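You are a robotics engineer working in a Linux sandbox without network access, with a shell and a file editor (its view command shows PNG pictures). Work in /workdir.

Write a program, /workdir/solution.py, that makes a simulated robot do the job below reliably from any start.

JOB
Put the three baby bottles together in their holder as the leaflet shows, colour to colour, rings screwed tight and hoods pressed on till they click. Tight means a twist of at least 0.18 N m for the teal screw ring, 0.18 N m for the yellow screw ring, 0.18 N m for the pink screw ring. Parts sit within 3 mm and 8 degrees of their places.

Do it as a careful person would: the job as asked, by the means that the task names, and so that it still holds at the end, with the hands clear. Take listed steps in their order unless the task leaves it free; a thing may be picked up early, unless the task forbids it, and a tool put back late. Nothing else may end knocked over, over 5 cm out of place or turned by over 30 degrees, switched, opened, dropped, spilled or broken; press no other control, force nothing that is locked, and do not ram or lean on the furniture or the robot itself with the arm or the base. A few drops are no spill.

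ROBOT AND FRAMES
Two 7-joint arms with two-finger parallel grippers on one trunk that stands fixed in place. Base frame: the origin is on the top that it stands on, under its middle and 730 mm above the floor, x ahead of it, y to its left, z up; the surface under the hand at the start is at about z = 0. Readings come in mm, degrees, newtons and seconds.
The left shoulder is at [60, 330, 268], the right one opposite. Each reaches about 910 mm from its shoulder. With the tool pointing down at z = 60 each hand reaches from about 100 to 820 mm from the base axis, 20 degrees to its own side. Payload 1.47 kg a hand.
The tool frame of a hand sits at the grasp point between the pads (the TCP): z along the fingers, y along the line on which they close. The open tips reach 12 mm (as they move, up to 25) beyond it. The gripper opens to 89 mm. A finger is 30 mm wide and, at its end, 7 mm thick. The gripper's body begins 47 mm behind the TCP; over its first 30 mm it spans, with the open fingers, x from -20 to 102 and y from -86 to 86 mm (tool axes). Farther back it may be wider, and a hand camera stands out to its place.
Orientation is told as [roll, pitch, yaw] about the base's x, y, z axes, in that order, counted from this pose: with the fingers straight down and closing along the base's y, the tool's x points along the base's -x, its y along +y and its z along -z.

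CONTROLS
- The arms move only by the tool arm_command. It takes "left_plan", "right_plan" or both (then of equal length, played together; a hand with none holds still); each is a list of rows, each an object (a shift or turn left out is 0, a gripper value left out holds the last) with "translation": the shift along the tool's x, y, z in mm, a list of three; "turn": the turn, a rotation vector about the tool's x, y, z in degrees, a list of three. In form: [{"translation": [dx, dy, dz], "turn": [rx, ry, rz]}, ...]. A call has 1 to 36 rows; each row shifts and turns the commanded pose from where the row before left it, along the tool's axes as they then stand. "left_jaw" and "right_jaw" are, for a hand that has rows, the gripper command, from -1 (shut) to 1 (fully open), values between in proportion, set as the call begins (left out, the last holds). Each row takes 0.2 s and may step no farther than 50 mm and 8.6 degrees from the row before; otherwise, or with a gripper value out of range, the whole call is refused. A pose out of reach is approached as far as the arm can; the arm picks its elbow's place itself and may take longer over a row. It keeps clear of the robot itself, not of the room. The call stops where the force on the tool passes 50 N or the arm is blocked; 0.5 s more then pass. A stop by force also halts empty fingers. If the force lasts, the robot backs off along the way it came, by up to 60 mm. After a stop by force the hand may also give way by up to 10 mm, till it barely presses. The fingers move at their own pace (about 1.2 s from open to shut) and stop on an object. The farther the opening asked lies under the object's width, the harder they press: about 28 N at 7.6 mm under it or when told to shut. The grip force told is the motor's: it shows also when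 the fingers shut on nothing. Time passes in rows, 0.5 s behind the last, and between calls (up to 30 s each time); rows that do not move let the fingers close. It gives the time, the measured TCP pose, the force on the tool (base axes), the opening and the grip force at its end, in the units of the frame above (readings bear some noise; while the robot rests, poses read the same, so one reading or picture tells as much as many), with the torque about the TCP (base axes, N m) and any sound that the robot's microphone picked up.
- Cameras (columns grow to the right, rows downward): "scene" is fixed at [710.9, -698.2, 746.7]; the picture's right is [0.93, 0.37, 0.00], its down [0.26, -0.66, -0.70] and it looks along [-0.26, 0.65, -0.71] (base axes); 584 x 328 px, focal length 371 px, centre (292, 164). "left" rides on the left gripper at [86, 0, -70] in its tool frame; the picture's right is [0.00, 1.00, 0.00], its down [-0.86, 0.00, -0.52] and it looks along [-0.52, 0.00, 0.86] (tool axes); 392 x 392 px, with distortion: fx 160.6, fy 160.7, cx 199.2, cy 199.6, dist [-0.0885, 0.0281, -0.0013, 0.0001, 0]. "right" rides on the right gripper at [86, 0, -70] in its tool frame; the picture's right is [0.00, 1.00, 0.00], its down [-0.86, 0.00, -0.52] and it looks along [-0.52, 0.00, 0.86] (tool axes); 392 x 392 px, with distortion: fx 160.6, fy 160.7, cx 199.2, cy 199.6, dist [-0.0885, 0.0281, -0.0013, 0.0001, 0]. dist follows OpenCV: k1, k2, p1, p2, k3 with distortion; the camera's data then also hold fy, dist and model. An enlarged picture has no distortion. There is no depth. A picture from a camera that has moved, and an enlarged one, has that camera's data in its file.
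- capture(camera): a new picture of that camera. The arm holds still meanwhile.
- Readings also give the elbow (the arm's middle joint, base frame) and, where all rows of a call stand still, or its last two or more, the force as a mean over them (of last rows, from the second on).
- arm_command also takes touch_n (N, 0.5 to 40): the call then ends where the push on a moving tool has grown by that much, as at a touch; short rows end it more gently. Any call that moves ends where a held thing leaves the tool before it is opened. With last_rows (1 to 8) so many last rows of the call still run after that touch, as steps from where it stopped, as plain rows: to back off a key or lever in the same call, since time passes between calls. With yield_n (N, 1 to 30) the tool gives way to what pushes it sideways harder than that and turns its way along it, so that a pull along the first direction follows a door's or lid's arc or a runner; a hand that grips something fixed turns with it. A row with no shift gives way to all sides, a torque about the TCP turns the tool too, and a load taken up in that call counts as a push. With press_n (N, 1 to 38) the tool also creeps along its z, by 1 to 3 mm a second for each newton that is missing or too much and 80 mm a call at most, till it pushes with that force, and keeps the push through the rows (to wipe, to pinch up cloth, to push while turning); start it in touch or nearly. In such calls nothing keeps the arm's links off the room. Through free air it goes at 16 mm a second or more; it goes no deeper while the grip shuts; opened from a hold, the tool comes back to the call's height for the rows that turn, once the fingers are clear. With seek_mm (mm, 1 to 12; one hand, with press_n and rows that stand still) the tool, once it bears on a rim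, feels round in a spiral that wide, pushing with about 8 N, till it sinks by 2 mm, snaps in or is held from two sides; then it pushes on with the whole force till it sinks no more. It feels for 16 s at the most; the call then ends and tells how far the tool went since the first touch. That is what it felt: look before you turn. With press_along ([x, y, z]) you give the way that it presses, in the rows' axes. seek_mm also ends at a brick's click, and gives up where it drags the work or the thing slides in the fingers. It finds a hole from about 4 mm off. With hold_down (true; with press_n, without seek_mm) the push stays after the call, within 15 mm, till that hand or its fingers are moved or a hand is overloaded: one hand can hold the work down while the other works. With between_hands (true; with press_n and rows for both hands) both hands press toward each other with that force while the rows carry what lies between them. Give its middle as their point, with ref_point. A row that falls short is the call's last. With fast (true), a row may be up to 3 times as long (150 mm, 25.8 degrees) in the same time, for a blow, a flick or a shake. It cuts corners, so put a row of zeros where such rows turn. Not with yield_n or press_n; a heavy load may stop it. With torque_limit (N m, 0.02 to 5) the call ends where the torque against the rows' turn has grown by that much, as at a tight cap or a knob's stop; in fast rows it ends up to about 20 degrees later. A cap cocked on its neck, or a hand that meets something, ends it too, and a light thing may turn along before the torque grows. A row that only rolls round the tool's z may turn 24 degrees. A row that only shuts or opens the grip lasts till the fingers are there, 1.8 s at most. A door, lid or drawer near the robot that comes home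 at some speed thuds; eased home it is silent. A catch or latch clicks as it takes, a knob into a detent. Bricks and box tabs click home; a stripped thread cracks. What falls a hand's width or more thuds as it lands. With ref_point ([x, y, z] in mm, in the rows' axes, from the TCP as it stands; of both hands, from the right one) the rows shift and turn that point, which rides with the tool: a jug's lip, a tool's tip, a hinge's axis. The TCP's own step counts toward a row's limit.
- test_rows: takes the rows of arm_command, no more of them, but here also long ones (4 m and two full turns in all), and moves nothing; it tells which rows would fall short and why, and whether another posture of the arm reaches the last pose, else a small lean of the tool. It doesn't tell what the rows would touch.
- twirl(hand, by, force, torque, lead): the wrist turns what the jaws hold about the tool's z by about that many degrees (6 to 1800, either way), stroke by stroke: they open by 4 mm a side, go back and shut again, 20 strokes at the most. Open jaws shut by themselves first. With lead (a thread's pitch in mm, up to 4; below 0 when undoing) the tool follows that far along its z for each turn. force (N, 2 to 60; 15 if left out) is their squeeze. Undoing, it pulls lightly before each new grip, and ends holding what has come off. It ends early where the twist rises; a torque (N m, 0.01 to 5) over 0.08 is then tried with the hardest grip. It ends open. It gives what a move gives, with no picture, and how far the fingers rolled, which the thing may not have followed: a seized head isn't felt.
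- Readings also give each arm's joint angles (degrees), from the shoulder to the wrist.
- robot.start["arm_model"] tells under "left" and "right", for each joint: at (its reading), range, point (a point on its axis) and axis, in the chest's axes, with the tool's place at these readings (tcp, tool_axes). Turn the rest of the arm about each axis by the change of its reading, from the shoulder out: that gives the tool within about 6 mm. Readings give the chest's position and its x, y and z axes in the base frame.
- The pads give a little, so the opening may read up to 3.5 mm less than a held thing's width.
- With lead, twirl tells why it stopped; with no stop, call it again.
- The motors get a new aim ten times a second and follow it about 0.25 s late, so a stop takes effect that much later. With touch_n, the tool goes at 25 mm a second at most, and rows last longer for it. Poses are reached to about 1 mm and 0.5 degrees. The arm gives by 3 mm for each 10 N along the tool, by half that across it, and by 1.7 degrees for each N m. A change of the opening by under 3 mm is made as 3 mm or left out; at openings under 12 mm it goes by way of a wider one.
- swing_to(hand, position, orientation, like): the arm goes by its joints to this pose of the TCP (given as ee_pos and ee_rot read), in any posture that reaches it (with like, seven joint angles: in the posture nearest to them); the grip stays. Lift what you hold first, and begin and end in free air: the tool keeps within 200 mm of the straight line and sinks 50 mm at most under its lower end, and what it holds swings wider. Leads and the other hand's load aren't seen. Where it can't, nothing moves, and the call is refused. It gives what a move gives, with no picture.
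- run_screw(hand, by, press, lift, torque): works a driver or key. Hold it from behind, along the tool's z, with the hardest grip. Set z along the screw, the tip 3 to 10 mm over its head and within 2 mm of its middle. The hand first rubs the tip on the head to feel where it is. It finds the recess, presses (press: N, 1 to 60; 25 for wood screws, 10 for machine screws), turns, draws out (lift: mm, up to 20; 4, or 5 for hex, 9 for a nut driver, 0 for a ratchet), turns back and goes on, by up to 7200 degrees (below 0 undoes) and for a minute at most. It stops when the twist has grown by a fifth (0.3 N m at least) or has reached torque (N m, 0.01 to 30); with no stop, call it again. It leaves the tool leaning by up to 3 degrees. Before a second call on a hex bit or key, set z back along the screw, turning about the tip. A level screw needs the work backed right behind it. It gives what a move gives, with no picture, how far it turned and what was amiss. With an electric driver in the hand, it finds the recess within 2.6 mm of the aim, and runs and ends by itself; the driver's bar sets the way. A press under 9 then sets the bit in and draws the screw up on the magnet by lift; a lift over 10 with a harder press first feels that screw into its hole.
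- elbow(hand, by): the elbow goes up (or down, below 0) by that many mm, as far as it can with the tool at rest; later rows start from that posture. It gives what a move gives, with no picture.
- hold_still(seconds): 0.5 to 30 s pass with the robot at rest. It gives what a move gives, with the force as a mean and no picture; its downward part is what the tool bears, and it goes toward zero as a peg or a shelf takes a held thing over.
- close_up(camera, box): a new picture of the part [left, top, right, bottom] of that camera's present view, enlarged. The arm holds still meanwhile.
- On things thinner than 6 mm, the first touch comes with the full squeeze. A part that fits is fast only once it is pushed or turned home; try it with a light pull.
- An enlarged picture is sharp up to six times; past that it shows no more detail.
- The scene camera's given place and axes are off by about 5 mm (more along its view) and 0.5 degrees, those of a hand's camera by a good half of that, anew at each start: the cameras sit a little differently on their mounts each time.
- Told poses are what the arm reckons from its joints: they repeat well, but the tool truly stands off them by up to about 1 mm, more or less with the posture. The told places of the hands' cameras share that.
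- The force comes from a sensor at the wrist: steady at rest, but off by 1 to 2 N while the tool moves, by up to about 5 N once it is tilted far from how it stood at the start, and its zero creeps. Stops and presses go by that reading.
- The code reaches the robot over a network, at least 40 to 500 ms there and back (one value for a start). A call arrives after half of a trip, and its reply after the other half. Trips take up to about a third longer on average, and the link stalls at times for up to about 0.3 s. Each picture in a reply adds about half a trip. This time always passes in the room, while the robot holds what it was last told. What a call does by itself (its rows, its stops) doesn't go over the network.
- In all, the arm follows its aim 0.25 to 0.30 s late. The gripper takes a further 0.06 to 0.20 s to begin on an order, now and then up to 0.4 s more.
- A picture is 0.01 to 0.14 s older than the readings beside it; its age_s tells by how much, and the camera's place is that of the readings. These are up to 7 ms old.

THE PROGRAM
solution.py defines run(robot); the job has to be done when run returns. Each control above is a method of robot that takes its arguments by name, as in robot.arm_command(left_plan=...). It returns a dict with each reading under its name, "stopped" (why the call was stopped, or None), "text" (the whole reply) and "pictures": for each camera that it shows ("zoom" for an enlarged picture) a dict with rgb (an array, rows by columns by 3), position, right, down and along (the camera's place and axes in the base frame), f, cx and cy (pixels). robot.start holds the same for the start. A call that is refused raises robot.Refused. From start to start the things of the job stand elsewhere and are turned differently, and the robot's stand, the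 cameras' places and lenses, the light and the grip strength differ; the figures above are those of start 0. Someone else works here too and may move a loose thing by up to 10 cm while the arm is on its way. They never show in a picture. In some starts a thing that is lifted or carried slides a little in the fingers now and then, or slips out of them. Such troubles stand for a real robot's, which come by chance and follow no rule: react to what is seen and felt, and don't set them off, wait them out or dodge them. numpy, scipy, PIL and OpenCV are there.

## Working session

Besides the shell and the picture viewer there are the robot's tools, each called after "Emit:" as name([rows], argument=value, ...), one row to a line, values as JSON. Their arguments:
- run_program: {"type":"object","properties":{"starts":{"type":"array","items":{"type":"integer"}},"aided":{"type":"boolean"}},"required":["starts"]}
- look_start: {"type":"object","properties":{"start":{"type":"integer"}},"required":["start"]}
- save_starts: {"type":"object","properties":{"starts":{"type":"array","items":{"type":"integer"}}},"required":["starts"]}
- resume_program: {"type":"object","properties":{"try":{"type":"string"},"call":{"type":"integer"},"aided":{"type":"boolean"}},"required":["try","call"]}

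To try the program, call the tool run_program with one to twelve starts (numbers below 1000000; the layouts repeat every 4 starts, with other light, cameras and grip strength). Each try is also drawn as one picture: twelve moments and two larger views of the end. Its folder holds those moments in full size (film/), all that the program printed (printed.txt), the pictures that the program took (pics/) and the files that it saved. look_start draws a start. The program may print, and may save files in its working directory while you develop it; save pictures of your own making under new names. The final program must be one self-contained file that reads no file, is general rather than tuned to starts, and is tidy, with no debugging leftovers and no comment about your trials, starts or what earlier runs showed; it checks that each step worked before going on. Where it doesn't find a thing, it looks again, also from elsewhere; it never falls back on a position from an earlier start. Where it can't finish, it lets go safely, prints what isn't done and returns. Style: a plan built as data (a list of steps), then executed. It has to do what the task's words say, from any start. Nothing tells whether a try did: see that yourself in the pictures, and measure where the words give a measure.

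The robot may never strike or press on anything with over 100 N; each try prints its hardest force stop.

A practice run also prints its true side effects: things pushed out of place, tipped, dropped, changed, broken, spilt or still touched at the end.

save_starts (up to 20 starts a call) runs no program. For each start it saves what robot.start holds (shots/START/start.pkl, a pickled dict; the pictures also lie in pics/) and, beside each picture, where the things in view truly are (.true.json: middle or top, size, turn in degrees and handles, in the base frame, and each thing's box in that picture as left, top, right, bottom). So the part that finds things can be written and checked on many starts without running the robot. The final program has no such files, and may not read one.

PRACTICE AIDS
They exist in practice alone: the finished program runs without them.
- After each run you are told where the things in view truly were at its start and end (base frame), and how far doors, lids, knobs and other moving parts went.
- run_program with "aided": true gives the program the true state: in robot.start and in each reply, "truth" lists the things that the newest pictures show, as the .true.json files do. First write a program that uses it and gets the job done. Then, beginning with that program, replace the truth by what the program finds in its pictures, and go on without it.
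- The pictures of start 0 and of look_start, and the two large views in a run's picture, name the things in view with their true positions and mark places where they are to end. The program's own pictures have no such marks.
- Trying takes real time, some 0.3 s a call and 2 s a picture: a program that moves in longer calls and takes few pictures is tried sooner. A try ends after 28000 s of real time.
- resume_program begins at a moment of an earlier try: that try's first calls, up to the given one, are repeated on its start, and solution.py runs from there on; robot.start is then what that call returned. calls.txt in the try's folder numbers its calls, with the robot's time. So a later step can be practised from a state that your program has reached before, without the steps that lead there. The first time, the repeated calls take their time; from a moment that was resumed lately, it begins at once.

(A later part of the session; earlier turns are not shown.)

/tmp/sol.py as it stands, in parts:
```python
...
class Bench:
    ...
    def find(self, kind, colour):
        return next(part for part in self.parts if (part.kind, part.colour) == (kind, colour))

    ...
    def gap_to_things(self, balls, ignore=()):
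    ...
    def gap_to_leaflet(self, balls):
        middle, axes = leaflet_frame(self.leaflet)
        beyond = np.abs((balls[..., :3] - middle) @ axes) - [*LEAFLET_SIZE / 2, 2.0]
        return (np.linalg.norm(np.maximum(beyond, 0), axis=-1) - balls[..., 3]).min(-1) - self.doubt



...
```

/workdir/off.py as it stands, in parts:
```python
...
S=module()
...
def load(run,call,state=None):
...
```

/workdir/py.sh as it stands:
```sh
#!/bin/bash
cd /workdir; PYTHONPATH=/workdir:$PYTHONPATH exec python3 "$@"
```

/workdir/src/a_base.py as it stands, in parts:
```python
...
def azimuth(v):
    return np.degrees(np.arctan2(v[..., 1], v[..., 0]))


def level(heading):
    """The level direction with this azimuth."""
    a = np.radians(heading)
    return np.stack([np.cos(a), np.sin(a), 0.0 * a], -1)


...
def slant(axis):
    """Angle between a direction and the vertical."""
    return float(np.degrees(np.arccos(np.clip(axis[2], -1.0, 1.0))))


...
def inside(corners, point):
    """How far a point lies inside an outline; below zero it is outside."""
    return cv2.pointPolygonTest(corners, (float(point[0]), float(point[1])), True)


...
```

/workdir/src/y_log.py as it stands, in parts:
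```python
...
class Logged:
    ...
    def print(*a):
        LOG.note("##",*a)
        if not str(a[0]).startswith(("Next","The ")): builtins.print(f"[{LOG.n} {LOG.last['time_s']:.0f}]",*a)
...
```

```bash
cd /workdir; sed -n 291,560p src/e_steps.py
```

```text
        if hand is None:
            _, target, grasp, ways = self.choose_approach(part)
            if grasp is None:
                return self.nudge(target, ways)
            hand = self.pick(target, grasp, ways)
        if self.check_hold(hand) and self.hands.holds[hand].part is part and self.offers < 3:
            self.place(hand)
        else:
            self.put_down(hand)

    # Screwing a ring down.

    def inward(self, hand):
        """The way to aim a downward push, since the arm gives outward under it."""
        position = self.hands.pose(hand)[0]
        return 0.25 * unit((self.hands.arms[hand].shoulder - position) * [1, 1, 0]) - UP

    def run_down(self, ring):
        """Turns the ring to the end of its thread, pushing so that the bottle stays behind."""
        hands, kind = self.hands, KINDS["ring"]
        ways = []
        for sweep in (240.0, 180.0, 120.0):
            def poses(heading):
                position = ring.foot + UP * kind.grip
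                turning = [(position, pointing_down(heading - turn)) for turn in np.arange(0, sweep + 1, 30.0)]
                return self.from_above(ring.foot, turning[0], FINGER_REACH)[:2] + turning
            for hand in HANDS:
                ways += hands.ways(hand, [poses(heading) for heading in HEADINGS[::2]], hand_balls(kind.wide),
                                   self.bench.stack(ring.colour), bonus=np.full(len(HEADINGS), sweep / 15))
            if ways and max(way.merit for way in ways) > sweep / 15:
                break
        way = hands.begin(sorted(ways, key=lambda way: -way.merit))
        hand = way.hand
        self.eyes.confirm(hand, ring)
        turns = [axes for _, axes in way.poses[2:]]
        sink = PITCH * (len(turns) - 1) / 12
        position = ring.foot + UP * (kind.grip + 1)
        hands.move(hand, [(np.r_[position[:2], way.poses[1][0][2]], turns[0])], kind.wide)
        if hands.move(hand, [(position, turns[0])], touch=5, step=10):
            raise Trouble(f"the fingers met something at the {ring}")
        sunk = max(0.0, kind.seat - 1 - ring.foot[2])
        for _ in range(int(12 / sink)):
            hands.settle(hand, (position, turns[0]), 0.7, tries=1)
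            hands.grip(hand, kind.shut)
            free = hands.aim[hand][0]
            pressed = free + 7 * self.inward(hand)
            hands.move(hand, [(pressed, turns[0])], step=3.5, rest=1)
            before = hands.pose(hand)[0][2]
            hands.move(hand, [(pressed - UP * sink * k / (len(turns) - 1), axes) for k, axes in enumerate(turns)][1:], turn=15)
            gain = before - hands.pose(hand)[0][2]
            sunk, ring.foot = sunk + gain, ring.foot - UP * gain
            hands.move(hand, [(np.r_[free[:2], hands.pose(hand)[0][2] + 1], turns[-1])])
            hands.grip(hand, kind.wide)
            if sunk > 3.2 and gain < 0.6 * sink or sunk > 5.3:
                break
            position = np.r_[position[:2], max(ring.foot[2], RING_HOME) + kind.grip + 1]
            hands.move(hand, [(position, axes) for axes in turns[::-1]][1:], turn=15)
        hands.rise(hand, way.poses[1][0][2])
        if (self.eyes.seat_height(hand, ring) or np.inf) > RING_HOME + 2:
            raise Trouble(f"the {ring} has not run down its thread")
        ring.stage = RUN_DOWN

    def ways_to_tighten(self, ring):
        """Pairs of ways: for one hand to hold the bottle from the side, for the other to turn the ring."""
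        hands, row = self.hands, azimuth(self.bench.row)
        waist, top = np.r_[ring.foot[:2], 66.0], ring.foot + UP * (KINDS["ring"].grip + 1)
        pairs = []
        for side in (row + 90, row - 90):
            holding, turning = [], []
            for off, lean in ((0, 52), (0, 48), (-6, 52), (6, 52)):
                axes, out = pointing_down(side + off, lean), level(side + off)
                end = waist - 13 * axes[:, 2]
                holding.append([(end + out * back + UP * up, axes) for back, up in ((30, 125), (25, 80), (12, 20), (0, 0))])
            for off in (0, -10, 10):
                axes = spin(UP, off) @ pointing_down(side + 180, 3)
                first, last = spin(UP, 12) @ axes, spin(UP, -12) @ axes
                turning.append([(top - 45 * level(side) + UP * 70, first), (top + UP * 45, first), (top, first), (top, last)])
            for holder in HANDS:
                turner = hands.other(holder)
                holds = hands.ways(holder, holding, hand_balls(70), self.bench.stack(ring.colour)[1:])[:12]
                turns = hands.ways(turner, turning, hand_balls(60), self.bench.stack(ring.colour))[:24]
                for hold in holds:
                    fixed = hands.body(holder, hold.postures[-1:], hand_balls(52))[0]
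                    for turn in turns:
                        gap = gap_between(hands.body(turner, turn.postures, hand_balls(60)), fixed).min()
                        if gap > 0:
                            pairs.append((hold.merit + turn.merit + 2 * min(gap, 12), hold, turn))
        return [pair[1:] for pair in sorted(pairs, key=lambda pair: -pair[0])]

    def twist_ring(self, ring, way):
        """Turns a ring on in short strokes until the wrist feels the twist aimed at; gives the twist."""
        hands, hand, first = self.hands, way.hand, way.poses[2][1]
        self.eyes.confirm(hand, ring)
        top = ring.foot + UP * (KINDS["ring"].grip + 1)
        hands.move(hand, [(top + UP * 45, first)], 60)
        try:
            if hands.move(hand, [(top, first)], touch=6, step=10):
                raise Trouble(f"the fingers met something at the {ring}")
            hands.settle(hand, (top, first), 0.8, tries=1)
            top = hands.aim[hand][0]
            for _ in range(16):
                zero = hands.moment(hand)[2]
                hands.grip(hand, 34)
                for angle in (6, 12, 18, 24):
                    hands.move(hand, [(top, spin(UP, -angle) @ first)], rest=2)
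                    if hands.moment(hand)[2] - zero > TWIST_AIMED:
                        return hands.moment(hand)[2] - zero
                hands.grip(hand, 60)
                hands.move(hand, [(top, first)], turn=12)
            return 0.0
        finally:
            hands.grip(hand, 60)
            hands.move(hand, [(top + UP * 45, first), way.poses[0]])

    def tighten(self, ring):
        """One hand holds the bottle from the side while the other twists the ring."""
        hands, pairs = self.hands, self.ways_to_tighten(ring)
        if not pairs:
            raise Trouble(f"the {ring.colour} bottle cannot be held from the side")
        hold, turn = pairs[0]
        holder, turner = hold.hand, turn.hand
        hands.begin([hold], hand_balls(70))
        hands.move(holder, hold.poses[1:2], 70)
        if hands.move(holder, hold.poses[2:], touch=8, step=10):
            ring.lost = True
            raise Trouble(f"the fingers met something beside the {ring.colour} bottle")
        try:
            hands.settle(holder, hold.poses[-1], 0.8, tries=1)
            hands.grip(holder, 40)
            if not hands.grips(holder):
                ring.lost = True
                raise Trouble(f"the fingers did not shut on the {ring.colour} bottle")
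            hands.go(turner, turn.postures[0], turn.poses[0])
            twist = self.twist_ring(ring, turn)
        finally:
            leaving = np.vstack([hands.between(a, b) for a, b in zip(hold.postures, hold.postures[1:])])
            hands.stand_aside(turner, hands.body(holder, leaving, hand_balls(70)).reshape(-1, 4))
            hands.grip(holder, 70)
            hands.move(holder, hold.poses[-2::-1], step=20)
        if twist < TWIST_AIMED:
            raise Trouble(f"the {ring} has not come tight")
        print(f"The {ring} took a twist of {twist:.2f} N m.")
        ring.stage = FAST

    # Pressing a hood on.

    def press(self, hood):
        hands = self.hands
        top = hood.foot + UP * (KINDS["hood"].height + FINGER_REACH)
        choices = [self.from_above(hood.foot, (top, pointing_down(heading)), FINGER_REACH) for heading in HEADINGS]
        ways = [way for hand in HANDS for way in hands.ways(hand, choices, hand_balls(0), self.bench.stack(hood.colour))]
        way = hands.begin(sorted(ways, key=lambda way: -way.merit))
        hand, axes = way.hand, way.poses[0][1]
        self.eyes.confirm(hand, hood)
        top = hood.foot + UP * (KINDS["hood"].height + FINGER_REACH)
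        hands.grip(hand, 0)
        hands.move(hand, [(np.r_[top[:2], way.poses[1][0][2]], axes), (top + UP * 8, axes)])
        hands.settle(hand, (top, axes), 0.7)
        zero = hands.force(hand)
        hands.move(hand, [hands.shifted(hand, -UP * 16)], touch=3, step=3)
        hands.sounds.clear()
        for _ in range(16):
            drift = (hands.pose(hand)[0] - top) * [1, 1, 0]
            push = (hands.force(hand) - zero)[2]
            if hands.sounds or push > 45:
                break
            hands.move(hand, [hands.shifted(hand, np.clip((47 - push) / 3.5, 0.7, 3.5) * self.inward(hand) - 0.7 * drift)], rest=1)
        hands.move(hand, [(top + UP * 4, axes), (top + UP * 40, axes)], step=10)
        hands.grip(hand, 60)
        if not hands.sounds:
            raise Trouble(f"the {hood} has not clicked")
        hood.stage = FAST

    # Beginning, mending and ending.

    def survey(self, _):
        self.eyes.survey()
        self.surveyed = True

    def withdraw(self):
        """Opens the hands that hold no part, and lifts both off the work; the upper one first."""
        hands = self.hands
        for hand in sorted(HANDS, key=lambda hand: -hands.pose(hand)[0][2]):
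            if hands.holds[hand]:
                hands.move(hand, [], rest=4)
                if not hands.grips(hand):
                    hands.holds[hand].part.lost = True
                    hands.disown(hand)
            if not hands.holds[hand] and hands.opening(hand) < 56:
                hands.grip(hand, max(hands.opening(hand) + 16, 50))
            position = hands.pose(hand)[0]
            load = KINDS[hands.holds[hand].part.kind].grip + 20 if hands.holds[hand] else FINGER_REACH
            hands.rise(hand, self.bench.top_near(position, position, 110) + load + 40)

    def recover(self):
        """Gets clear after a trouble, and finds what has gone astray."""
        bench = self.bench
        self.withdraw()
        if self.surveyed:
            if any(part.lost and (part.stage > LOOSE or np.linalg.norm((part.middle - bench.holder)[:2]) < 125) for part in bench.parts):
                self.eyes.review_holder()
            self.eyes.search(bench.parts)

    def finish(self):
        """Puts down what is still held, and takes the hands clear."""
        self.withdraw()
        for hand in HANDS:
            if self.hands.holds[hand]:
                self.put_down(hand)
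        for hand in HANDS:
            self.hands.rise(hand, 280)

    def has_done(self, step):
        if step.kind is None:
            return self.surveyed
        return self.bench.find(step.kind, step.colour).stage >= step.stage

    def do(self, step):
        step.action(self, step.kind and self.bench.find(step.kind, step.colour))


# ---------------------------------------------------------------- the plan

# A step is done when the part of this kind and colour has come to this stage.
Step = namedtuple("Step", "says action kind colour stage", defaults=[None] * 3)
MOST_TRIES = 14


def make_plan():
    """The leaflet's steps in their order, each for all three bottles."""
    plan = [Step("find the parts", Assembler.survey)]
    for kind, says in (("bottle", "stand the {} bottle in its hole"), ("vent", "put a vent into the {} bottle"),
                       ("nipple", "set a nipple on the {} bottle")):
        plan += [Step(says.format(colour), Assembler.fit, kind, colour, SET) for colour in COLOURS]
    for colour in COLOURS:
        plan += [Step(f"set the {colour} ring on", Assembler.fit, "ring", colour, SET),
                 Step(f"screw the {colour} ring down", Assembler.run_down, "ring", colour, RUN_DOWN),
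                 Step(f"tighten the {colour} ring", Assembler.tighten, "ring", colour, FAST)]
    for colour in COLOURS:
        plan += [Step(f"set the {colour} hood on", Assembler.fit, "hood", colour, SET),
                 Step(f"press the {colour} hood till it clicks", Assembler.press, "hood", colour, FAST)]
    return plan


def run(robot):
    """Works at the first step that is not done, until none is left or one has failed too often."""
    assembler, plan, tries, troubled = Assembler(robot), make_plan(), Counter(), False
    while undone := [step for step in plan if not assembler.has_done(step)]:
        step = undone[0]
        if tries[step] >= MOST_TRIES:
            break
        try:
            if troubled or assembler.surveyed and any(part.lost for part in assembler.bench.parts):
                assembler.recover()
                troubled = False
            else:
                print(f"Next: {step.says}.")
                assembler.do(step)
                tries[step] += 1
        except Trouble as trouble:
            print(f"Trouble: {trouble}.")
            assembler.hands.failed += assembler.hands.begun
            tries[step], troubled = tries[step] + 1, True
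    try:
        assembler.finish()
    except Trouble as trouble:
        print(f"Trouble: {trouble}.")
    print("Not done: " + "; ".join(step.says for step in undone) + "." if undone else "All three bottles are put together.")
```

```bash
cd /workdir; cat src/d_eyes.py; cat src/y_lay.py; cat mc.py
```

```text
# ---------------------------------------------------------------- looking

# How far a camera may be off: shifts along its axes and turns about them.
HAND_CAMERA_SPREAD = (2.0, 2.0, 2.0, 0.25, 0.25, 0.25)
SCENE_CAMERA_SPREAD = (5.0, 5.0, 8.0, 0.5, 0.5, 0.5)
HEADINGS = np.arange(0.0, 360.0, 15.0)


def around(spot, radius):
    return spot + level(HEADINGS) * radius


class Eyes:
    """Takes the pictures, and keeps the bench in line with what they show."""

    def __init__(self, robot, hands, bench):
        self.robot, self.hands, self.bench = robot, hands, bench
        pictures = robot.start["pictures"]
        self.tints = {camera: tint_of(picture["rgb"]) for camera, picture in pictures.items()}
        self.errors = {camera: np.zeros(6) for camera in pictures}
        self.lenses = {camera: View(picture, 1.0) for camera, picture in pictures.items()}
        for hand in HANDS:
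            (position, axes), lens = hands.pose(hand), self.lenses[hand]
            lens.position, lens.axes = (lens.position - position) @ axes, axes.T @ lens.axes
        self.side = 0.0

    # Pictures.

    def view_of(self, camera, picture):
        hands, view = self.hands, View(picture, self.tints[camera]).corrected(self.errors[camera])
        view.balls = np.vstack([MAST_BALLS, *(hands.body(hand, bulk=hand_balls(hands.opening(hand)))[0]
                                              for hand in HANDS if hand != camera)])
        if camera in HANDS:
            (position, axes), fingers = hands.pose(camera), hand_balls(hands.opening(camera))[:JAW_BALLS]
            view.balls = np.vstack([view.balls, np.c_[position + fingers[:, :3] @ axes.T, fingers[:, 3]]])
        view.others = [part for part in self.bench.parts if not part.lost and not part.held]
        view.others += [hands.held(hand) for hand in HANDS if hands.holds[hand]]
        return view

    def enlarged(self, camera, box):
        return self.robot.close_up(camera=camera, box=[float(edge) for edge in box])["pictures"]["zoom"]

    def whole(self, hand):
        return self.view_of(hand, self.robot.capture(camera=hand)["pictures"][hand])

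    def close_up(self, hand, points, margin):
        """An enlarged view that takes in the points and a margin round them."""
        (position, axes), lens = self.hands.pose(hand), self.lenses[hand]
        points = (points - position) @ axes
        pixels, margins = lens.project(points), margin * lens.scale(points)[:, None]
        low, high = np.maximum((pixels - margins).min(0), 0), np.minimum((pixels + margins).max(0), lens.size)
        half = np.clip((high - low).max() / 2, lens.size.min() / 11.5, lens.size.min() / 2)
        middle = np.clip((low + high) / 2, half, lens.size - half)
        return self.view_of(hand, self.enlarged(hand, np.r_[middle - half, middle + half]))

    def overview(self):
        """The scene camera's whole view, pieced together from four enlarged ones."""
        lens = self.lenses["scene"]
        tile = np.round(0.555 * lens.size)
        tiles = [self.enlarged("scene", np.r_[corner, corner + tile]) for corner in lattice([0, 1], [0, 1]) * (lens.size - tile)]
        zoom = tiles[0]["f"] / lens.focal[0]
        (width, height), (cx, cy) = (lens.size * zoom).astype(int), lens.centre * zoom
        rgb = np.zeros((height, width, 3), np.uint8)
        for picture in tiles:
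            scale = tiles[0]["f"] / picture["f"]
            warp = np.array([[scale, 0, cx - scale * picture["cx"]], [0, scale, cy - scale * picture["cy"]]])
            cv2.warpAffine(np.ascontiguousarray(picture["rgb"]), warp, (int(width), int(height)), rgb, borderMode=cv2.BORDER_TRANSPARENT)
        return self.view_of("scene", dict(tiles[0], rgb=rgb, cx=cx, cy=cy))

    def stand_over(self, spot, height):
        """Brings a hand's camera high over a spot, each time from another side; gives that hand."""
        hands, self.side = self.hands, self.side + 135
        height = max(height, self.bench.top_near(spot, spot, 110) + 55)
        choices = [[(np.r_[spot[:2], height] + level(heading) * (0.3 * height - 68), pointing_down(heading))]
                   for heading in HEADINGS]
        ways = [way for hand in HANDS for way in hands.ways(
            hand, choices, hands.bulk(hand), bonus=6 * np.cos(np.radians(HEADINGS - self.side)) - 20 * bool(hands.holds[hand]))]
        return hands.begin(sorted(ways, key=lambda way: -way.merit)).hand

    # Checks from nearby.

    def confirm(self, hand, part, within=12.0):
        """Measures a resting part; it is a trouble if that is not within this distance of where it was."""
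        view = self.close_up(hand, part.bounds, within + 10).without(part)
        match = fit_resting(view, part, within + 6)
        shift = (match.part.foot - part.foot) * [1, 1, 0]
        if match.merit < 1 or part.stage > LOOSE and np.linalg.norm(shift) > 5:
            part.lost = True
            raise Trouble(f"the {part} is not where it was")
        swing = np.linalg.norm(match.part.axis - part.axis)
        if part.stage > LOOSE:
            for each in self.bench.stack(part.colour):
                each.foot = each.foot + shift
        else:
            part.foot, part.axis = match.part.foot, match.part.axis
        if np.linalg.norm(shift) > within or swing > 0.25:
            raise Trouble(f"the {part} has been moved")

    def seat_height(self, hand, part):
        """How high the foot of a part stands on its base; None if it does not sit there squarely."""
        kind, base = KINDS[part.kind], self.bench.base_of(part)
        seated = replace(part, foot=np.r_[base.foot[:2], RING_HOME if part.kind == "ring" else kind.seat], axis=UP)
        match = fit_seated(self.close_up(hand, seated.bounds, 20).without(part), seated)
        foot, part.lost = match.part.foot, match.merit < 1
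        if not part.lost and np.linalg.norm((foot - base.foot)[:2]) < 4 and foot[2] < kind.seat + 2 and slant(match.part.axis) < 6:
            part.foot, part.axis, part.stage = np.r_[foot[:2], foot[2] if part.kind == "ring" else kind.seat], UP, max(part.stage, SET)
            return foot[2]
        if not part.lost:
            part.foot, part.axis = foot, match.part.axis
        return None

    def measure_hold(self, hand):
        """Measures how a part lies in the jaws; tells whether the picture shows it there."""
        (position, axes), part = self.hands.pose(hand), self.hands.held(hand)
        match = fit_held(self.close_up(hand, part.bounds, 14).without(part), part, axes)
        if match.merit > 1:
            self.hands.holds[hand] = Hold(part, (match.part.foot - position) @ axes, match.part.axis @ axes)
        return match.merit > 1

    # The first look round.

    def survey(self):
        """Finds the leaflet, the board and the parts, and learns how the cameras sit."""
        bench, scene = self.bench, self.overview()
        bench.board, bench.doubt = find_board(scene), 15.0
        bench.leaflet, merit = find_leaflet(scene)
        if merit < GOOD_PRINT:
            bench.leaflet, merit = self.look_round_for_leaflet()
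        sighted = {}
        for part, match in scan(scene.without(*bench.parts), bench.parts, lambda part: [part], bench.board).items():
            part.foot, part.lost, sighted[part] = match.part.foot, False, match.part.middle
        self.search(bench.holes)
        for hand in sorted(HANDS, key=lambda hand: -bench.gap_to_leaflet(self.hands.body(hand))[0]):
            self.calibrate(hand)
        for side in (1, -1):
            group = [part for part in bench.loose() if side * (part.foot - bench.holder) @ bench.row > 0]
            if group:
                hand = self.stand_over(np.mean([part.foot for part in group], 0), 300)
                self.review(self.close_up(hand, np.vstack([part.bounds for part in group]), 60))
        scene = self.correct(scene, sighted)
        bench.board, (place, merit) = find_board(scene), find_leaflet(scene)
        if merit > GOOD_PRINT:
            bench.leaflet, bench.doubt = place, 0.0
        for kind in ("vent", "nipple"):
            alike = [part for part in bench.loose() if part.kind == kind]
            for part, foot in zip(alike, sorted((part.foot for part in alike), key=lambda foot: np.linalg.norm(foot - bench.holder))):
                part.foot = foot
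        self.search(bench.parts)
        bench.stands = [part.foot[:2] for part in bench.loose() if part.kind == "vent" and part.upright]

    def look_round_for_leaflet(self):
        """Rolls each wrist where it stands until its camera sees the leaflet."""
        for hand in HANDS:
            sense = self.hands.arms[hand].roll_sense(self.hands.posture(hand))
            for _ in range(4):
                position, axes = self.hands.aim[hand]
                self.hands.move(hand, [(position, axes @ spin(UP, 70 * sense))], turn=20)
                place, merit = find_leaflet(self.whole(hand))
                if merit > GOOD_PRINT:
                    return place, merit
        raise Trouble("the leaflet is not to be seen")

    def calibrate(self, hand):
        """Learns how a hand's camera sits from the holes, seen from three sides; so also where the holder is."""
        bench, hands, holes = self.bench, self.hands, self.bench.holes
        before, row = bench.holder, bench.row
        for hole in holes:
            hole.foot = before + row * HOLE_SPACING * round((hole.foot - before) @ row / HOLE_SPACING)
        choices = [[(np.r_[before[:2], 170.0], pointing_down(heading - turn)) for turn in range(0, 181, 45)] for heading in HEADINGS]
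        way = hands.begin(hands.ways(hand, choices, hands.bulk(hand)))
        self.tints[hand] = tint_of(self.robot.capture(camera=hand)["pictures"][hand]["rgb"])
        views = []
        for poses in ([], way.poses[1:3], way.poses[3:]):
            hands.move(hand, poses, turn=23)
            views.append(self.close_up(hand, np.vstack([hole.bounds for hole in holes]), 25).without(*holes))
        self.find_holder(views, [((9, 9, 3), (4, 4, 2)), ((3, 3, 3), (1.5, 1.5, 0.7))])

        def outline(view, hole, values):
            def placing(values):
                return view.corrected(values[:6]), hole.foot + bench.carried(hole, values[6:]), hole.frame
            view_now, foot, _ = placing(values)
            return outline_of(view_now, replace(hole, foot=foot), placing)

        values, support = align(lambda values: [outline(view, hole, values) for view in views for hole in holes],
                                (*HAND_CAMERA_SPREAD, 5, 5, 3), (8, 4, 2, 1))
        if support < GOOD_EDGES:
            raise Trouble(f"the {hand} camera does not see the holder plainly")
        self.errors[hand] = self.errors[hand] + values[:6]
        bench.move_holder(values[6:])
        shift = bench.holder - before
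        bench.leaflet, bench.doubt = bench.leaflet + shift, min(bench.doubt, 8.0)
        for part in bench.loose():
            part.foot = part.foot + shift

    def correct(self, scene, sighted):
        """Learns how the scene camera sits, from where it put the parts that the hands have since measured."""
        pairs = np.array([(part.middle, seen) for part, seen in sighted.items() if not part.lost])
        points, pixels = pairs[:, 0], scene.project(pairs[:, 1])

        def misses(error):
            return np.r_[(scene.corrected(error).project(points) - pixels).ravel() / 1.5, error / SCENE_CAMERA_SPREAD]

        error = least_squares(misses, np.zeros(6), loss="soft_l1").x
        self.errors["scene"] = self.errors["scene"] + error
        return scene.corrected(error)

    # Finding things again.

    def review(self, view):
        """Measures the loose parts that a view takes in; those that it does not bear out are lost."""
        for part in self.bench.loose():
            seen = view.without(part)
            if view.contains(view.project(part.bounds)).all() and rate(seen, part, np.zeros((1, 3)))[1] > 0.7:
                match = fit_resting(seen, part, 22)
                part.lost = match.merit < 1
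                if not part.lost:
                    part.foot, part.axis = match.part.foot, match.part.axis
        view.others = [part for part in view.others if not part.lost]

    def find_holder(self, views, stages):
        """Moves the holder, with all that is in it, to where the hues agree best."""
        bench = self.bench
        marks = [part for part in bench.parts if part.stage > LOOSE and part.kind in ("hole", "bottle", "ring", "hood")]

        def merits_of(moves, _):
            return sum(rate(view.without(part), part, bench.carried(part, moves))[0] for view in views for part in marks)

        for stage in stages:
            bench.move_holder(best_place(merits_of, np.zeros(3), [stage])[0])

    def review_holder(self):
        """Finds the holder again, and sees whether the lost parts sit in their places."""
        bench, missed = self.bench, [part for part in self.bench.parts if part.lost]
        for part in missed:
            part.lost = part.stage == LOOSE
        for radius, stage in ((250, ((15, 15, 5), (8, 8, 8))), (160, ((5, 5, 4), (3, 3, 2)))):
            hand = self.stand_over(bench.holder, 330)
            view = self.close_up(hand, around(bench.holder, radius), 0)
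            self.find_holder([view], [stage])
        for colour in COLOURS:
            stack = bench.stack(colour)
            mark = stack[:2][-1]
            match = fit_resting(view.without(mark), mark, 8)
            shift = (match.part.foot - mark.foot) * [1, 1, 0] * (match.merit > 1)
            for part in stack:
                part.foot = part.foot + shift
        for part in missed:
            if part.kind != "hole" and part.stage <= SET and bench.base_of(part).stage > LOOSE:
                if self.seat_height(self.stand_over(bench.base_of(part).foot, 200), part) is None:
                    part.stage = LOOSE

    def wide_views(self, spot):
        """Views from over a spot, from the scene camera, and from over each stretch of the board."""
        middle, sides = self.bench.board.mean(0), np.diff(self.bench.board[:3], axis=0)
        along = max(sides, key=np.linalg.norm)
        stations = [np.r_[middle + share * along, 30.0] for share in (-0.38, -0.13, 0.13, 0.38)]
        for station in [spot, None, *sorted(stations, key=lambda station: np.linalg.norm(station - spot)), None]:
            if station is None:
                yield self.overview()
                continue
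            try:
                hand = self.stand_over(station, 300)
            except Trouble:
                continue
            view = self.close_up(hand, around(station, 210), 0)
            wider = self.whole(hand)
            self.review(view)
            yield view
            yield wider

    def examine(self, part, seen):
        """Goes to look closely at what was taken for a lost part, and finds out which way up it is; gives the merit."""
        bench, hand = self.bench, self.stand_over(seen.middle, 170)
        view, match = self.close_up(hand, seen.bounds, 40), Match(0.0, part)
        for poses_at, doubt in ((any_way_up, 0.0), (leaning, 0.2)):
            poses = [pose for floor in bench.floors(seen.middle) for pose in poses_at(part, np.r_[seen.middle[:2], floor])]
            fits = [Match(fit.merit - doubt, fit.part) for fit in fit_fallen(view, poses, 24) if bench.has_room_for(fit.part)]
            match = best([match, *fits])
            if part.kind == "hole" or match.merit > (1.7 if bench.may_lean(seen) else 1.3):
                break
        if match.merit > 1.2:
            part.foot, part.axis, part.lost = match.part.foot, match.part.axis, False
        return match.merit

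    def search(self, parts):
        """Looks for those of the parts that are lost."""
        bench = self.bench
        lost = [part for part in parts if part.lost]
        if not lost:
            return
        spot = np.r_[lost[0].middle[:2], 30.0]
        if inside(bench.board, spot) < -150:
            spot[:2] = bench.board.mean(0)
        ruled_out = []
        for view in self.wide_views(spot):
            lost, view.others = [part for part in parts if part.lost], view.others + ruled_out
            found = scan(view, lost, lambda part: any_way_up(part, UP * BOARD_TOP), bench.board) if lost else {}
            for part, match in found.items():
                with suppress(Trouble):
                    if self.examine(part, match.part) < 0.8 and len(lost) == 1:
                        ruled_out.append(match.part)
            if not any(part.lost for part in parts):
                return
        raise Trouble(" and ".join(f"the {part}" for part in parts if part.lost) + " could not be found")
# practice only: sets parts down gently in odd places and poses, then forgets where they are
LAY_P=dict(bottle=.3,vent=.3,nipple=.5,ring=.35,hood=.35)
_fit=Assembler.fit; _laid=Counter(); _rng=[]; MOST_TRIES=18
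def _shove(self,part):
    B=self.bench; strokes=np.arange(0,130,3.); choices=[]; gains=[]
    for course in HEADINGS:
        shifts=np.outer(strokes,level(course)); balls=part.balls+np.pad(shifts,((0,0),(0,1)))[:,None]
        gaps=B.gap_to_things(balls,[part]); hit=np.flatnonzero(gaps<0)
        if not len(hit) or hit[0]==0 or B.gap_to_leaflet(balls[:hit[0]]).min()<5: continue
        touched=part.bulk-level(course)*((part.bulk-part.bounds)@level(course)).max()
        for heading in course+np.array([0,180]):
            axes=pointing_down(heading); start=np.r_[touched[:2],max(part.middle[2]-10,12)]-22*level(course)-25*axes[:,2]
            choices.append(self.from_above(part.middle,(start,axes),25)+[(start+shifts[hit[0]]+13*level(course),axes)])
            gains.append(-.1*strokes[hit[0]]+15*(B.beside_holder(balls[hit[0]]).min()<12))
    ways=sorted([w for h in HANDS if choices for w in self.hands.ways(h,choices,hand_balls(0),[part],bonus=gains)],key=lambda w:-w.merit)
    if ways: self.nudge(part,ways); LOG.note("## SHOVED to",np.round(part.middle).tolist())
def _lay(self,part):
    hands,bench,rng=self.hands,self.bench,_rng[0]
    grasps=useful_grasps(part)
    if part.upright and part.kind in("ring","hood","nipple"): grasps=[Grasp([pointing_down(h,30.) for h in HEADINGS],*grasps[0][1:])]+grasps
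    found=next((f for g in grasps if (f:=self.ways_to_pick(part,[g]))),None)
    if not found: return _fit(self,part)
    a,b=part.middle.copy(),bench.base_of(part).foot
    hand=self.pick(*found[1:]); self.check_hold(hand); hold=hands.holds[hand]; hands.held(hand)
    off_board=rng.random()<(.5 if part.kind=="nipple" else .15); near=rng.random()<.5
    for k in range(400):
        believed=a+(b-a)*rng.random(); spot=believed+np.r_[rng.normal(size=2)*100,0]; e=inside(bench.board,spot)
        if k<200 and (off_board!=(e<0) or near and not off_board and bench.gap_to_things(np.r_[spot[:2],20,0][None],[part])>50) or e<-60: continue
        if bench.beside_holder(spot)<20: continue
        spot[2]=9 if e>-10 else 0
        lean=rng.choice([-55.,-55.,-55.,-45.,35.] if slant(-hold.axis)>60 else [-55.,-55.,-55.,-50.,0.]); axes=pointing_down(rng.random()*360,lean)
        ways=hands.ways(hand,[self.bringing(hold,resting(part,axes@hold.axis,spot+UP),axes)],hands.bulk(hand,KINDS[part.kind].wide,hold),[part])
        if ways and ways[0].merit>-30: break
    else: return
    position,axes=hands.begin(ways).poses[-1]
    hands.move(hand,[(np.r_[position[:2],hands.aim[hand][0][2]],axes)])
    if not hands.move(hand,[(position+25*UP,axes)],touch=4,step=10): hands.move(hand,[(position-12*UP,axes)],touch=3,step=3)
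    self.let_go(hand); tilt=slant(part.axis)
    if rng.random()<.6:
        part.lost=True; self.eyes.examine(part,part)
        if not part.lost and not part.upright: _shove(self,part)
    part.lost,part.foot,part.axis=True,np.r_[believed[:2],120.],UP.copy()
    LOG.note(f"## LAID {part} at {np.round(spot).tolist()} tilt {tilt:.0f} edge {e:.0f}")
def _f(self,part):
    if not _rng: _rng.append(np.random.default_rng(int(LOG.start["pictures"]["scene"]["rgb"].sum())))
    p=[LAY_P[part.kind],.25,0][_laid[part]]
    if not any(self.hands.holds.values()) and _rng[0].random()<p:
        _laid[part]+=1; return _lay(self,part)
    if _laid[part]<1 or _rng[0].random()<.5: _laid[part]=2
    return _fit(self,part)
Assembler.fit=_f
"""Monte-Carlo of the planning for fallen parts: mc.py seed count"""
from off import *
from collections import Counter
rng=np.random.default_rng(int(sys.argv[1])); RUNS=["031_start8","031_start5","031_start10","031_start7"]; tally=Counter()
HEM=os.environ.get('HEM'); ORDER=["bottle","vent","nipple","ring","hood"]
def scene(L,kind,colour):
    run=RUNS[L]; fs=sorted(glob.glob(f"/workdir/runs/{run}/s[0-9]*.pkl"))
    for f in fs:
        D=pickle.load(open(f,"rb")); P={(p["kind"],p["colour"]):p for p in D["parts"]}
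        if D["surveyed"] and P[kind,colour]["stage"]==0: last=f
    A,K=load(run,int(last[-8:-4])); A.hands.holds=dict.fromkeys(S.HANDS)
    for p in A.bench.parts: p.held=False
    return A,K
def surface(p):
    c=np.array([x[:2] for x in S.SECTIONS[p.kind]],float); c=np.vstack([np.linspace(a,b,4) for a,b in zip(c,c[1:])])
    return p.to_base((c[:,None,:1]*S.level(np.arange(0,360,20.))+c[:,None,1:]*S.UP).reshape(-1,3))
def drop(A,part):
    B=A.bench; a,b=part.middle.copy(),B.base_of(part).foot
    while True:
        spot=a+(b-a)*rng.random()+np.r_[rng.normal(size=2)*90,0]; e=S.inside(B.board,spot)
        if e<-40: continue
        spot[2]=9 if e>0 else 0
        P=S.any_way_up(part,spot); u=rng.random()
        q=P[0] if u<.1 and part.kind!="vent" else P[1] if u<.25 and part.kind not in("nipple","bottle") else P[2].turned(S.spin(S.UP,rng.random()*360))
        s=np.c_[surface(q),np.zeros(len(surface(q)))]
        g=B.gap_to_things(s,[part])
        if HEM and min(g,B.gap_to_leaflet(s))>6: continue
        if g>0.5 and B.gap_to_leaflet(s)>1 and all(S.gap_between(s,A.hands.pedestal(h))>0 for h in S.HANDS): part.foot,part.axis=q.foot,q.axis; return g
for n in range(int(sys.argv[2])):
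    L,kind,colour=rng.integers(4),ORDER[rng.integers(5)],S.COLOURS[rng.integers(3)]
    A,K=scene(L,kind,colour); B,H=A.bench,A.hands; part=B.find(kind,colour); g=drop(A,part); t=time.time()
    head=f"L{L} {kind} {colour} at {np.round(part.middle)} tilt {S.slant(part.axis):.0f} az {S.azimuth(part.axis):.0f} gap {g:.0f} holder {B.beside_holder(part.middle):.0f}"; story=[]; ok=False
    try:
        for k in range(6):
            _,tg,grasp,ways=A.choose_approach(part); w=H.begin(ways); h=w.hand
            if grasp is None:
                d=(w.poses[-1][0]-w.poses[2][0]); part.foot=part.foot+d-10*S.unit(d); story.append(f"{h[0]}:nudge {np.round(d[:2])} {w.merit:.0f}"); continue
            H.take(h,tg,w.poses[-1]); hold=H.holds[h]; K.q[h]=w.postures[1]; K.w[h]=grasp.shut+9; sync(A,K)
            story.append(f"{h[0]}{'' if tg is part else ':'+tg.kind} lean {S.slant(-w.poses[-1][1][:,2]):.0f} along {grasp.along:.0f} w {grasp.wide:.0f}")
            if tg is part and A.can_seat(hold): H.begin(A.ways_to_seat(h,hold)); ok=True; break
            H.held(h); w=H.begin(A.handiest(hold,A.ways_to_put_down(h,hold))); K.q[h]=w.postures[-1]; sync(A,K); H.disown(h)
            sl=S.slant(tg.axis); P=S.any_way_up(tg,np.r_[tg.middle[:2],9]); q=P[0] if sl<35 else P[1] if sl>145 else P[2].turned(S.spin(S.UP,S.azimuth(tg.axis)))
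            tg.foot,tg.axis=q.foot,q.axis; K.q[h]=w.postures[1]; K.w[h]=70; sync(A,K); story[-1]+=f" -> {sl:.0f}"
    except S.Trouble as e: story.append(str(e))
    tally[kind,ok,len(story)]+=1
    if not ok or len(story)>4 or any(":" in s for s in story) or len(sys.argv)>3: print("ok  " if ok else "FAIL",head,story,f"{time.time()-t:.0f}s",flush=True)
print(sorted(tally.items()))
```

```bash
cd /workdir; cat > /tmp/d1.py <<'E'
from off import *
for run,call in (("041_start44",150),("041_start46",150)):
    A,K=load(run,call); B=A.bench
    print(run,"board",B.board.tolist(),"holder",B.holder,"row",B.row*100,"leaflet",B.leaflet)
    for p in B.parts: print("  ",p,np.round(p.middle),round(S.slant(p.axis)),round(S.azimuth(p.axis)),p.stage,"lost" if p.lost else "")
    part=B.find("bottle","yellow")
    strokes=np.arange(0,150,10.)
    for course in S.HEADINGS:
        shifts=np.outer(strokes,S.level(course)); balls=part.balls+np.pad(shifts,((0,0),(0,1)))[:,None]
        g=np.array([B.gap_to_things(balls,[part]),B.gap_to_leaflet(balls),[S.inside(B.board,part.middle+s) for s in shifts]])
        gaps=g.min(0)
        merits = np.where(np.minimum.accumulate(gaps) > min(gaps[0], 5) - 3, np.minimum(gaps, 40) - gaps[0] - 0.1 * strokes, 0)
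        if merits.max()>0: print(course,merits.max().round(1),strokes[merits.argmax()],np.round(gaps))
E
./py.sh /tmp/d1.py; ls runs/041_start44/*.pkl | head -30; grep -n "Trouble" runs/041_start44/printed.txt | head -5;  grep -n "Trouble" runs/041_start46/printed.txt | head -5
```

```text
041_start44 board [[643.5, 424.0], [643.5, -496.0], [308.5, -496.0], [308.5, 424.0]] holder [446.4 -39.5  43. ] row [   2.6 -100.     0. ] leaflet [262.6 -47.3   2. ]
   teal hole [ 449. -126.   43.] 0 0 1 
   yellow hole [447. -40.  43.] 0 0 1 
   pink hole [444.  47.  43.] 0 0 1 
   teal bottle [ 448. -125.   63.] 0 0 1 
   yellow bottle [376. -75.  35.] 89 91 0 
   pink bottle [ 382. -251.   58.] 0 -147 0 
   vent for the teal bottle [ 492. -252.   43.] 0 104 0 
   vent for the yellow bottle [ 491. -337.   43.] 0 118 0 
   vent for the pink bottle [ 491. -422.   43.] 0 137 0 
   nipple for the teal bottle [365. 179.  29.] 0 110 0 
   nipple for the yellow bottle [365. 264.  29.] 0 20 0 
   nipple for the pink bottle [365. 349.  29.] 0 56 0 
   teal ring [450. 348.  20.] 0 -91 0 
   yellow ring [450. 178.  20.] 0 116 0 
   pink ring [450. 263.  20.] 0 -94 0 
   teal hood [539. 177.  33.] 0 -74 0 
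   yellow hood [540. 262.  33.] 0 23 0 
   pink hood [541. 347.  33.] 0 -75 0 
105.0 17.4 130.0 [ 3.  5.  7. 10. 12. 14. 17. 19. 21. 24. 26. 28. 31. 33. 31.]
120.0 22.6 60.0 [ 3.  7. 12. 17. 22. 26. 31. 32. 27. 22. 17. 12.  7.  2. -3.]
135.0 24.1 50.0 [  3.  10.  16.  23.  30.  32.  25.  18.  11.   3.  -4. -11. -18. -25. -32.]
150.0 25.8 40.0 [  3.  11.  20.  28.  32.  24.  15.   6.  -2. -11. -20. -28. -37. -46. -54.]
165.0 25.7 30.0 [  3.  12.  22.  31.  28.  19.   9.  -1. -10. -20. -30. -39. -49. -59. -68.]
180.0 27.0 30.0 [  3.  13.  23.  33.  27.  17.   7.  -3. -13. -23. -33. -43. -53. -63. -73.]
195.0 26.1 30.0 [  3.  12.  22.  32.  28.  19.   9.  -1. -10. -20. -30. -39. -49. -59. -68.]
210.0 25.8 40.0 [  3.  11.  20.  29.  32.  24.  15.   6.  -2. -11. -20. -28. -37. -46. -54.]
225.0 25.0 40.0 [  3.  10.  17.  24.  32.  32.  25.  18.  11.   3.  -4. -11. -18. -25. -32.]
240.0 25.3 60.0 [ 3.  8. 13. 18. 24. 29. 34. 32. 27. 22. 17. 12.  7.  2. -3.]
255.0 13.7 80.0 [ 3.  5.  8. 11. 14. 17. 20. 22. 24. 16.  7.  0. -6. -9. -8.]
041_start46 board [[223.1712646484375, 405.7095031738281], [873.7095336914062, -244.8287353515625], [636.8287353515625, -481.7095031738281], [-13.709505081176758, 168.8287353515625]] holder [403.6 -66.1  43. ] row [ 70.4 -71.    0. ] leaflet [ 319.6 -202.    48. ]
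   teal hole [ 464. -127.   43.] 0 0 1 
   yellow hole [404. -66.  43.] 0 0 1 
   pink hole [343.  -5.  43.] 0 0 1 
   teal bottle [ 463. -128.   63.] 0 0 1 
   yellow bottle [ 383. -150.   36.] 89 140 0 
   pink bottle [ 515. -258.   58.] 0 -156 0 
   vent for the teal bottle [ 596. -180.   43.] 0 -177 0 
   vent for the yellow bottle [ 656. -240.   43.] 0 178 0 
   vent for the pink bottle [ 715. -301.   43.] 0 150 0 
   nipple for the teal bottle [200.  38.  29.] 0 152 0 
   nipple for the yellow bottle [139.  94.  29.] 0 79 0 
   nipple for the pink bottle [ 79. 155.  29.] 0 -10 0 
   teal ring [140. 214.  20.] 0 -88 0 
   yellow ring [261.  96.  20.] 0 51 0 
   pink ring [199. 153.  20.] 0 -91 0 
   teal hood [323. 156.  33.] 0 -62 0 
   yellow hood [263. 217.  33.] 0 31 0 
   pink hood [204. 278.  33.] 0 -22 0 
150.0 16.3 100.0 [ 1.  3.  6.  9. 11. 14. 17. 19. 22. 24. 27. 27. 24. 22. 19.]
165.0 20.2 50.0 [  1.   6.  11.  16.  21.  26.  25.  20.  15.  10.   5.   0.  -5. -10. -15.]
180.0 22.2 40.0 [  1.   8.  15.  22.  27.  20.  13.   6.  -1.  -8. -15. -23. -30. -37. -44.]
195.0 23.1 30.0 [  1.   9.  18.  27.  21.  12.   3.  -5. -14. -23. -31. -40. -49. -57. -66.]
210.0 22.5 30.0 [  1.  10.  20.  26.  17.   7.  -3. -12. -22. -32. -41. -51. -61. -70. -80.]
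225.0 21.5 30.0 [  1.  11.  21.  25.  15.   5.  -5. -15. -25. -35. -45. -55. -65. -75. -85.]
240.0 22.5 30.0 [  1.  10.  20.  26.  17.   7.  -3. -12. -22. -32. -41. -51. -61. -70. -80.]
255.0 22.9 30.0 [  1.   9.  18.  27.  21.  12.   3.  -5. -14. -23. -31. -40. -49. -57. -66.]
270.0 22.2 40.0 [  1.   8.  15.  22.  27.  20.  13.   6.  -1.  -8. -15. -23. -30. -37. -44.]
285.0 19.8 50.0 [  1.   6.  11.  16.  21.  26.  25.  20.  15.  10.   5.   0.  -5. -10. -15.]
300.0 12.8 70.0 [ 1.  3.  6.  8. 11. 14. 18. 21. 21. 13.  6.  0. -3. -3. -1.]
runs/041_start44/f0044_fit_fallen_bottle.pkl
runs/041_start44/f0059_fit_fallen_bottle.pkl
runs/041_start44/f0078_fit_fallen_bottle.pkl
runs/041_start44/f0126_fit_fallen_bottle.pkl
runs/041_start44/f0144_fit_seated_bottle.pkl
runs/041_start44/f0150_fit_fallen_bottle.pkl
runs/041_start44/f0160_fit_seated_bottle.pkl
runs/041_start44/f0166_fit_fallen_bottle.pkl
runs/041_start44/f0175_fit_seated_bottle.pkl
runs/041_start44/f0182_fit_fallen_bottle.pkl
runs/041_start44/f0191_fit_seated_bottle.pkl
runs/041_start44/f0197_fit_fallen_bottle.pkl
runs/041_start44/f0207_fit_seated_bottle.pkl
runs/041_start44/f0213_fit_fallen_bottle.pkl
runs/041_start44/f0222_fit_seated_bottle.pkl
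runs/041_start44/f0229_fit_fallen_bottle.pkl
runs/041_start44/f0238_fit_seated_bottle.pkl
runs/041_start44/f0245_fit_fallen_bottle.pkl
runs/041_start44/f0254_fit_seated_bottle.pkl
runs/041_start44/f0261_fit_fallen_bottle.pkl
runs/041_start44/f0270_fit_seated_bottle.pkl
runs/041_start44/f0276_fit_fallen_bottle.pkl
runs/041_start44/f0286_fit_seated_bottle.pkl
runs/041_start44/f0292_fit_fallen_bottle.pkl
runs/041_start44/f0301_fit_seated_bottle.pkl
runs/041_start44/f0308_fit_fallen_bottle.pkl
runs/041_start44/f0317_fit_seated_bottle.pkl
runs/041_start44/f0323_fit_fallen_bottle.pkl
runs/041_start44/f0333_fit_seated_bottle.pkl
runs/041_start44/f0339_fit_fallen_bottle.pkl
1:[150 248] Trouble: neither hand can get at the yellow bottle.
2:[166 280] Trouble: neither hand can get at the yellow bottle.
3:[182 314] Trouble: neither hand can get at the yellow bottle.
4:[197 347] Trouble: neither hand can get at the yellow bottle.
5:[213 383] Trouble: neither hand can get at the yellow bottle.
1:[109 180] Trouble: neither hand can get at the yellow bottle.
2:[125 218] Trouble: neither hand can get at the yellow bottle.
3:[142 254] Trouble: neither hand can get at the yellow bottle.
4:[157 288] Trouble: neither hand can get at the yellow bottle.
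5:[173 323] Trouble: neither hand can get at the yellow bottle.
```

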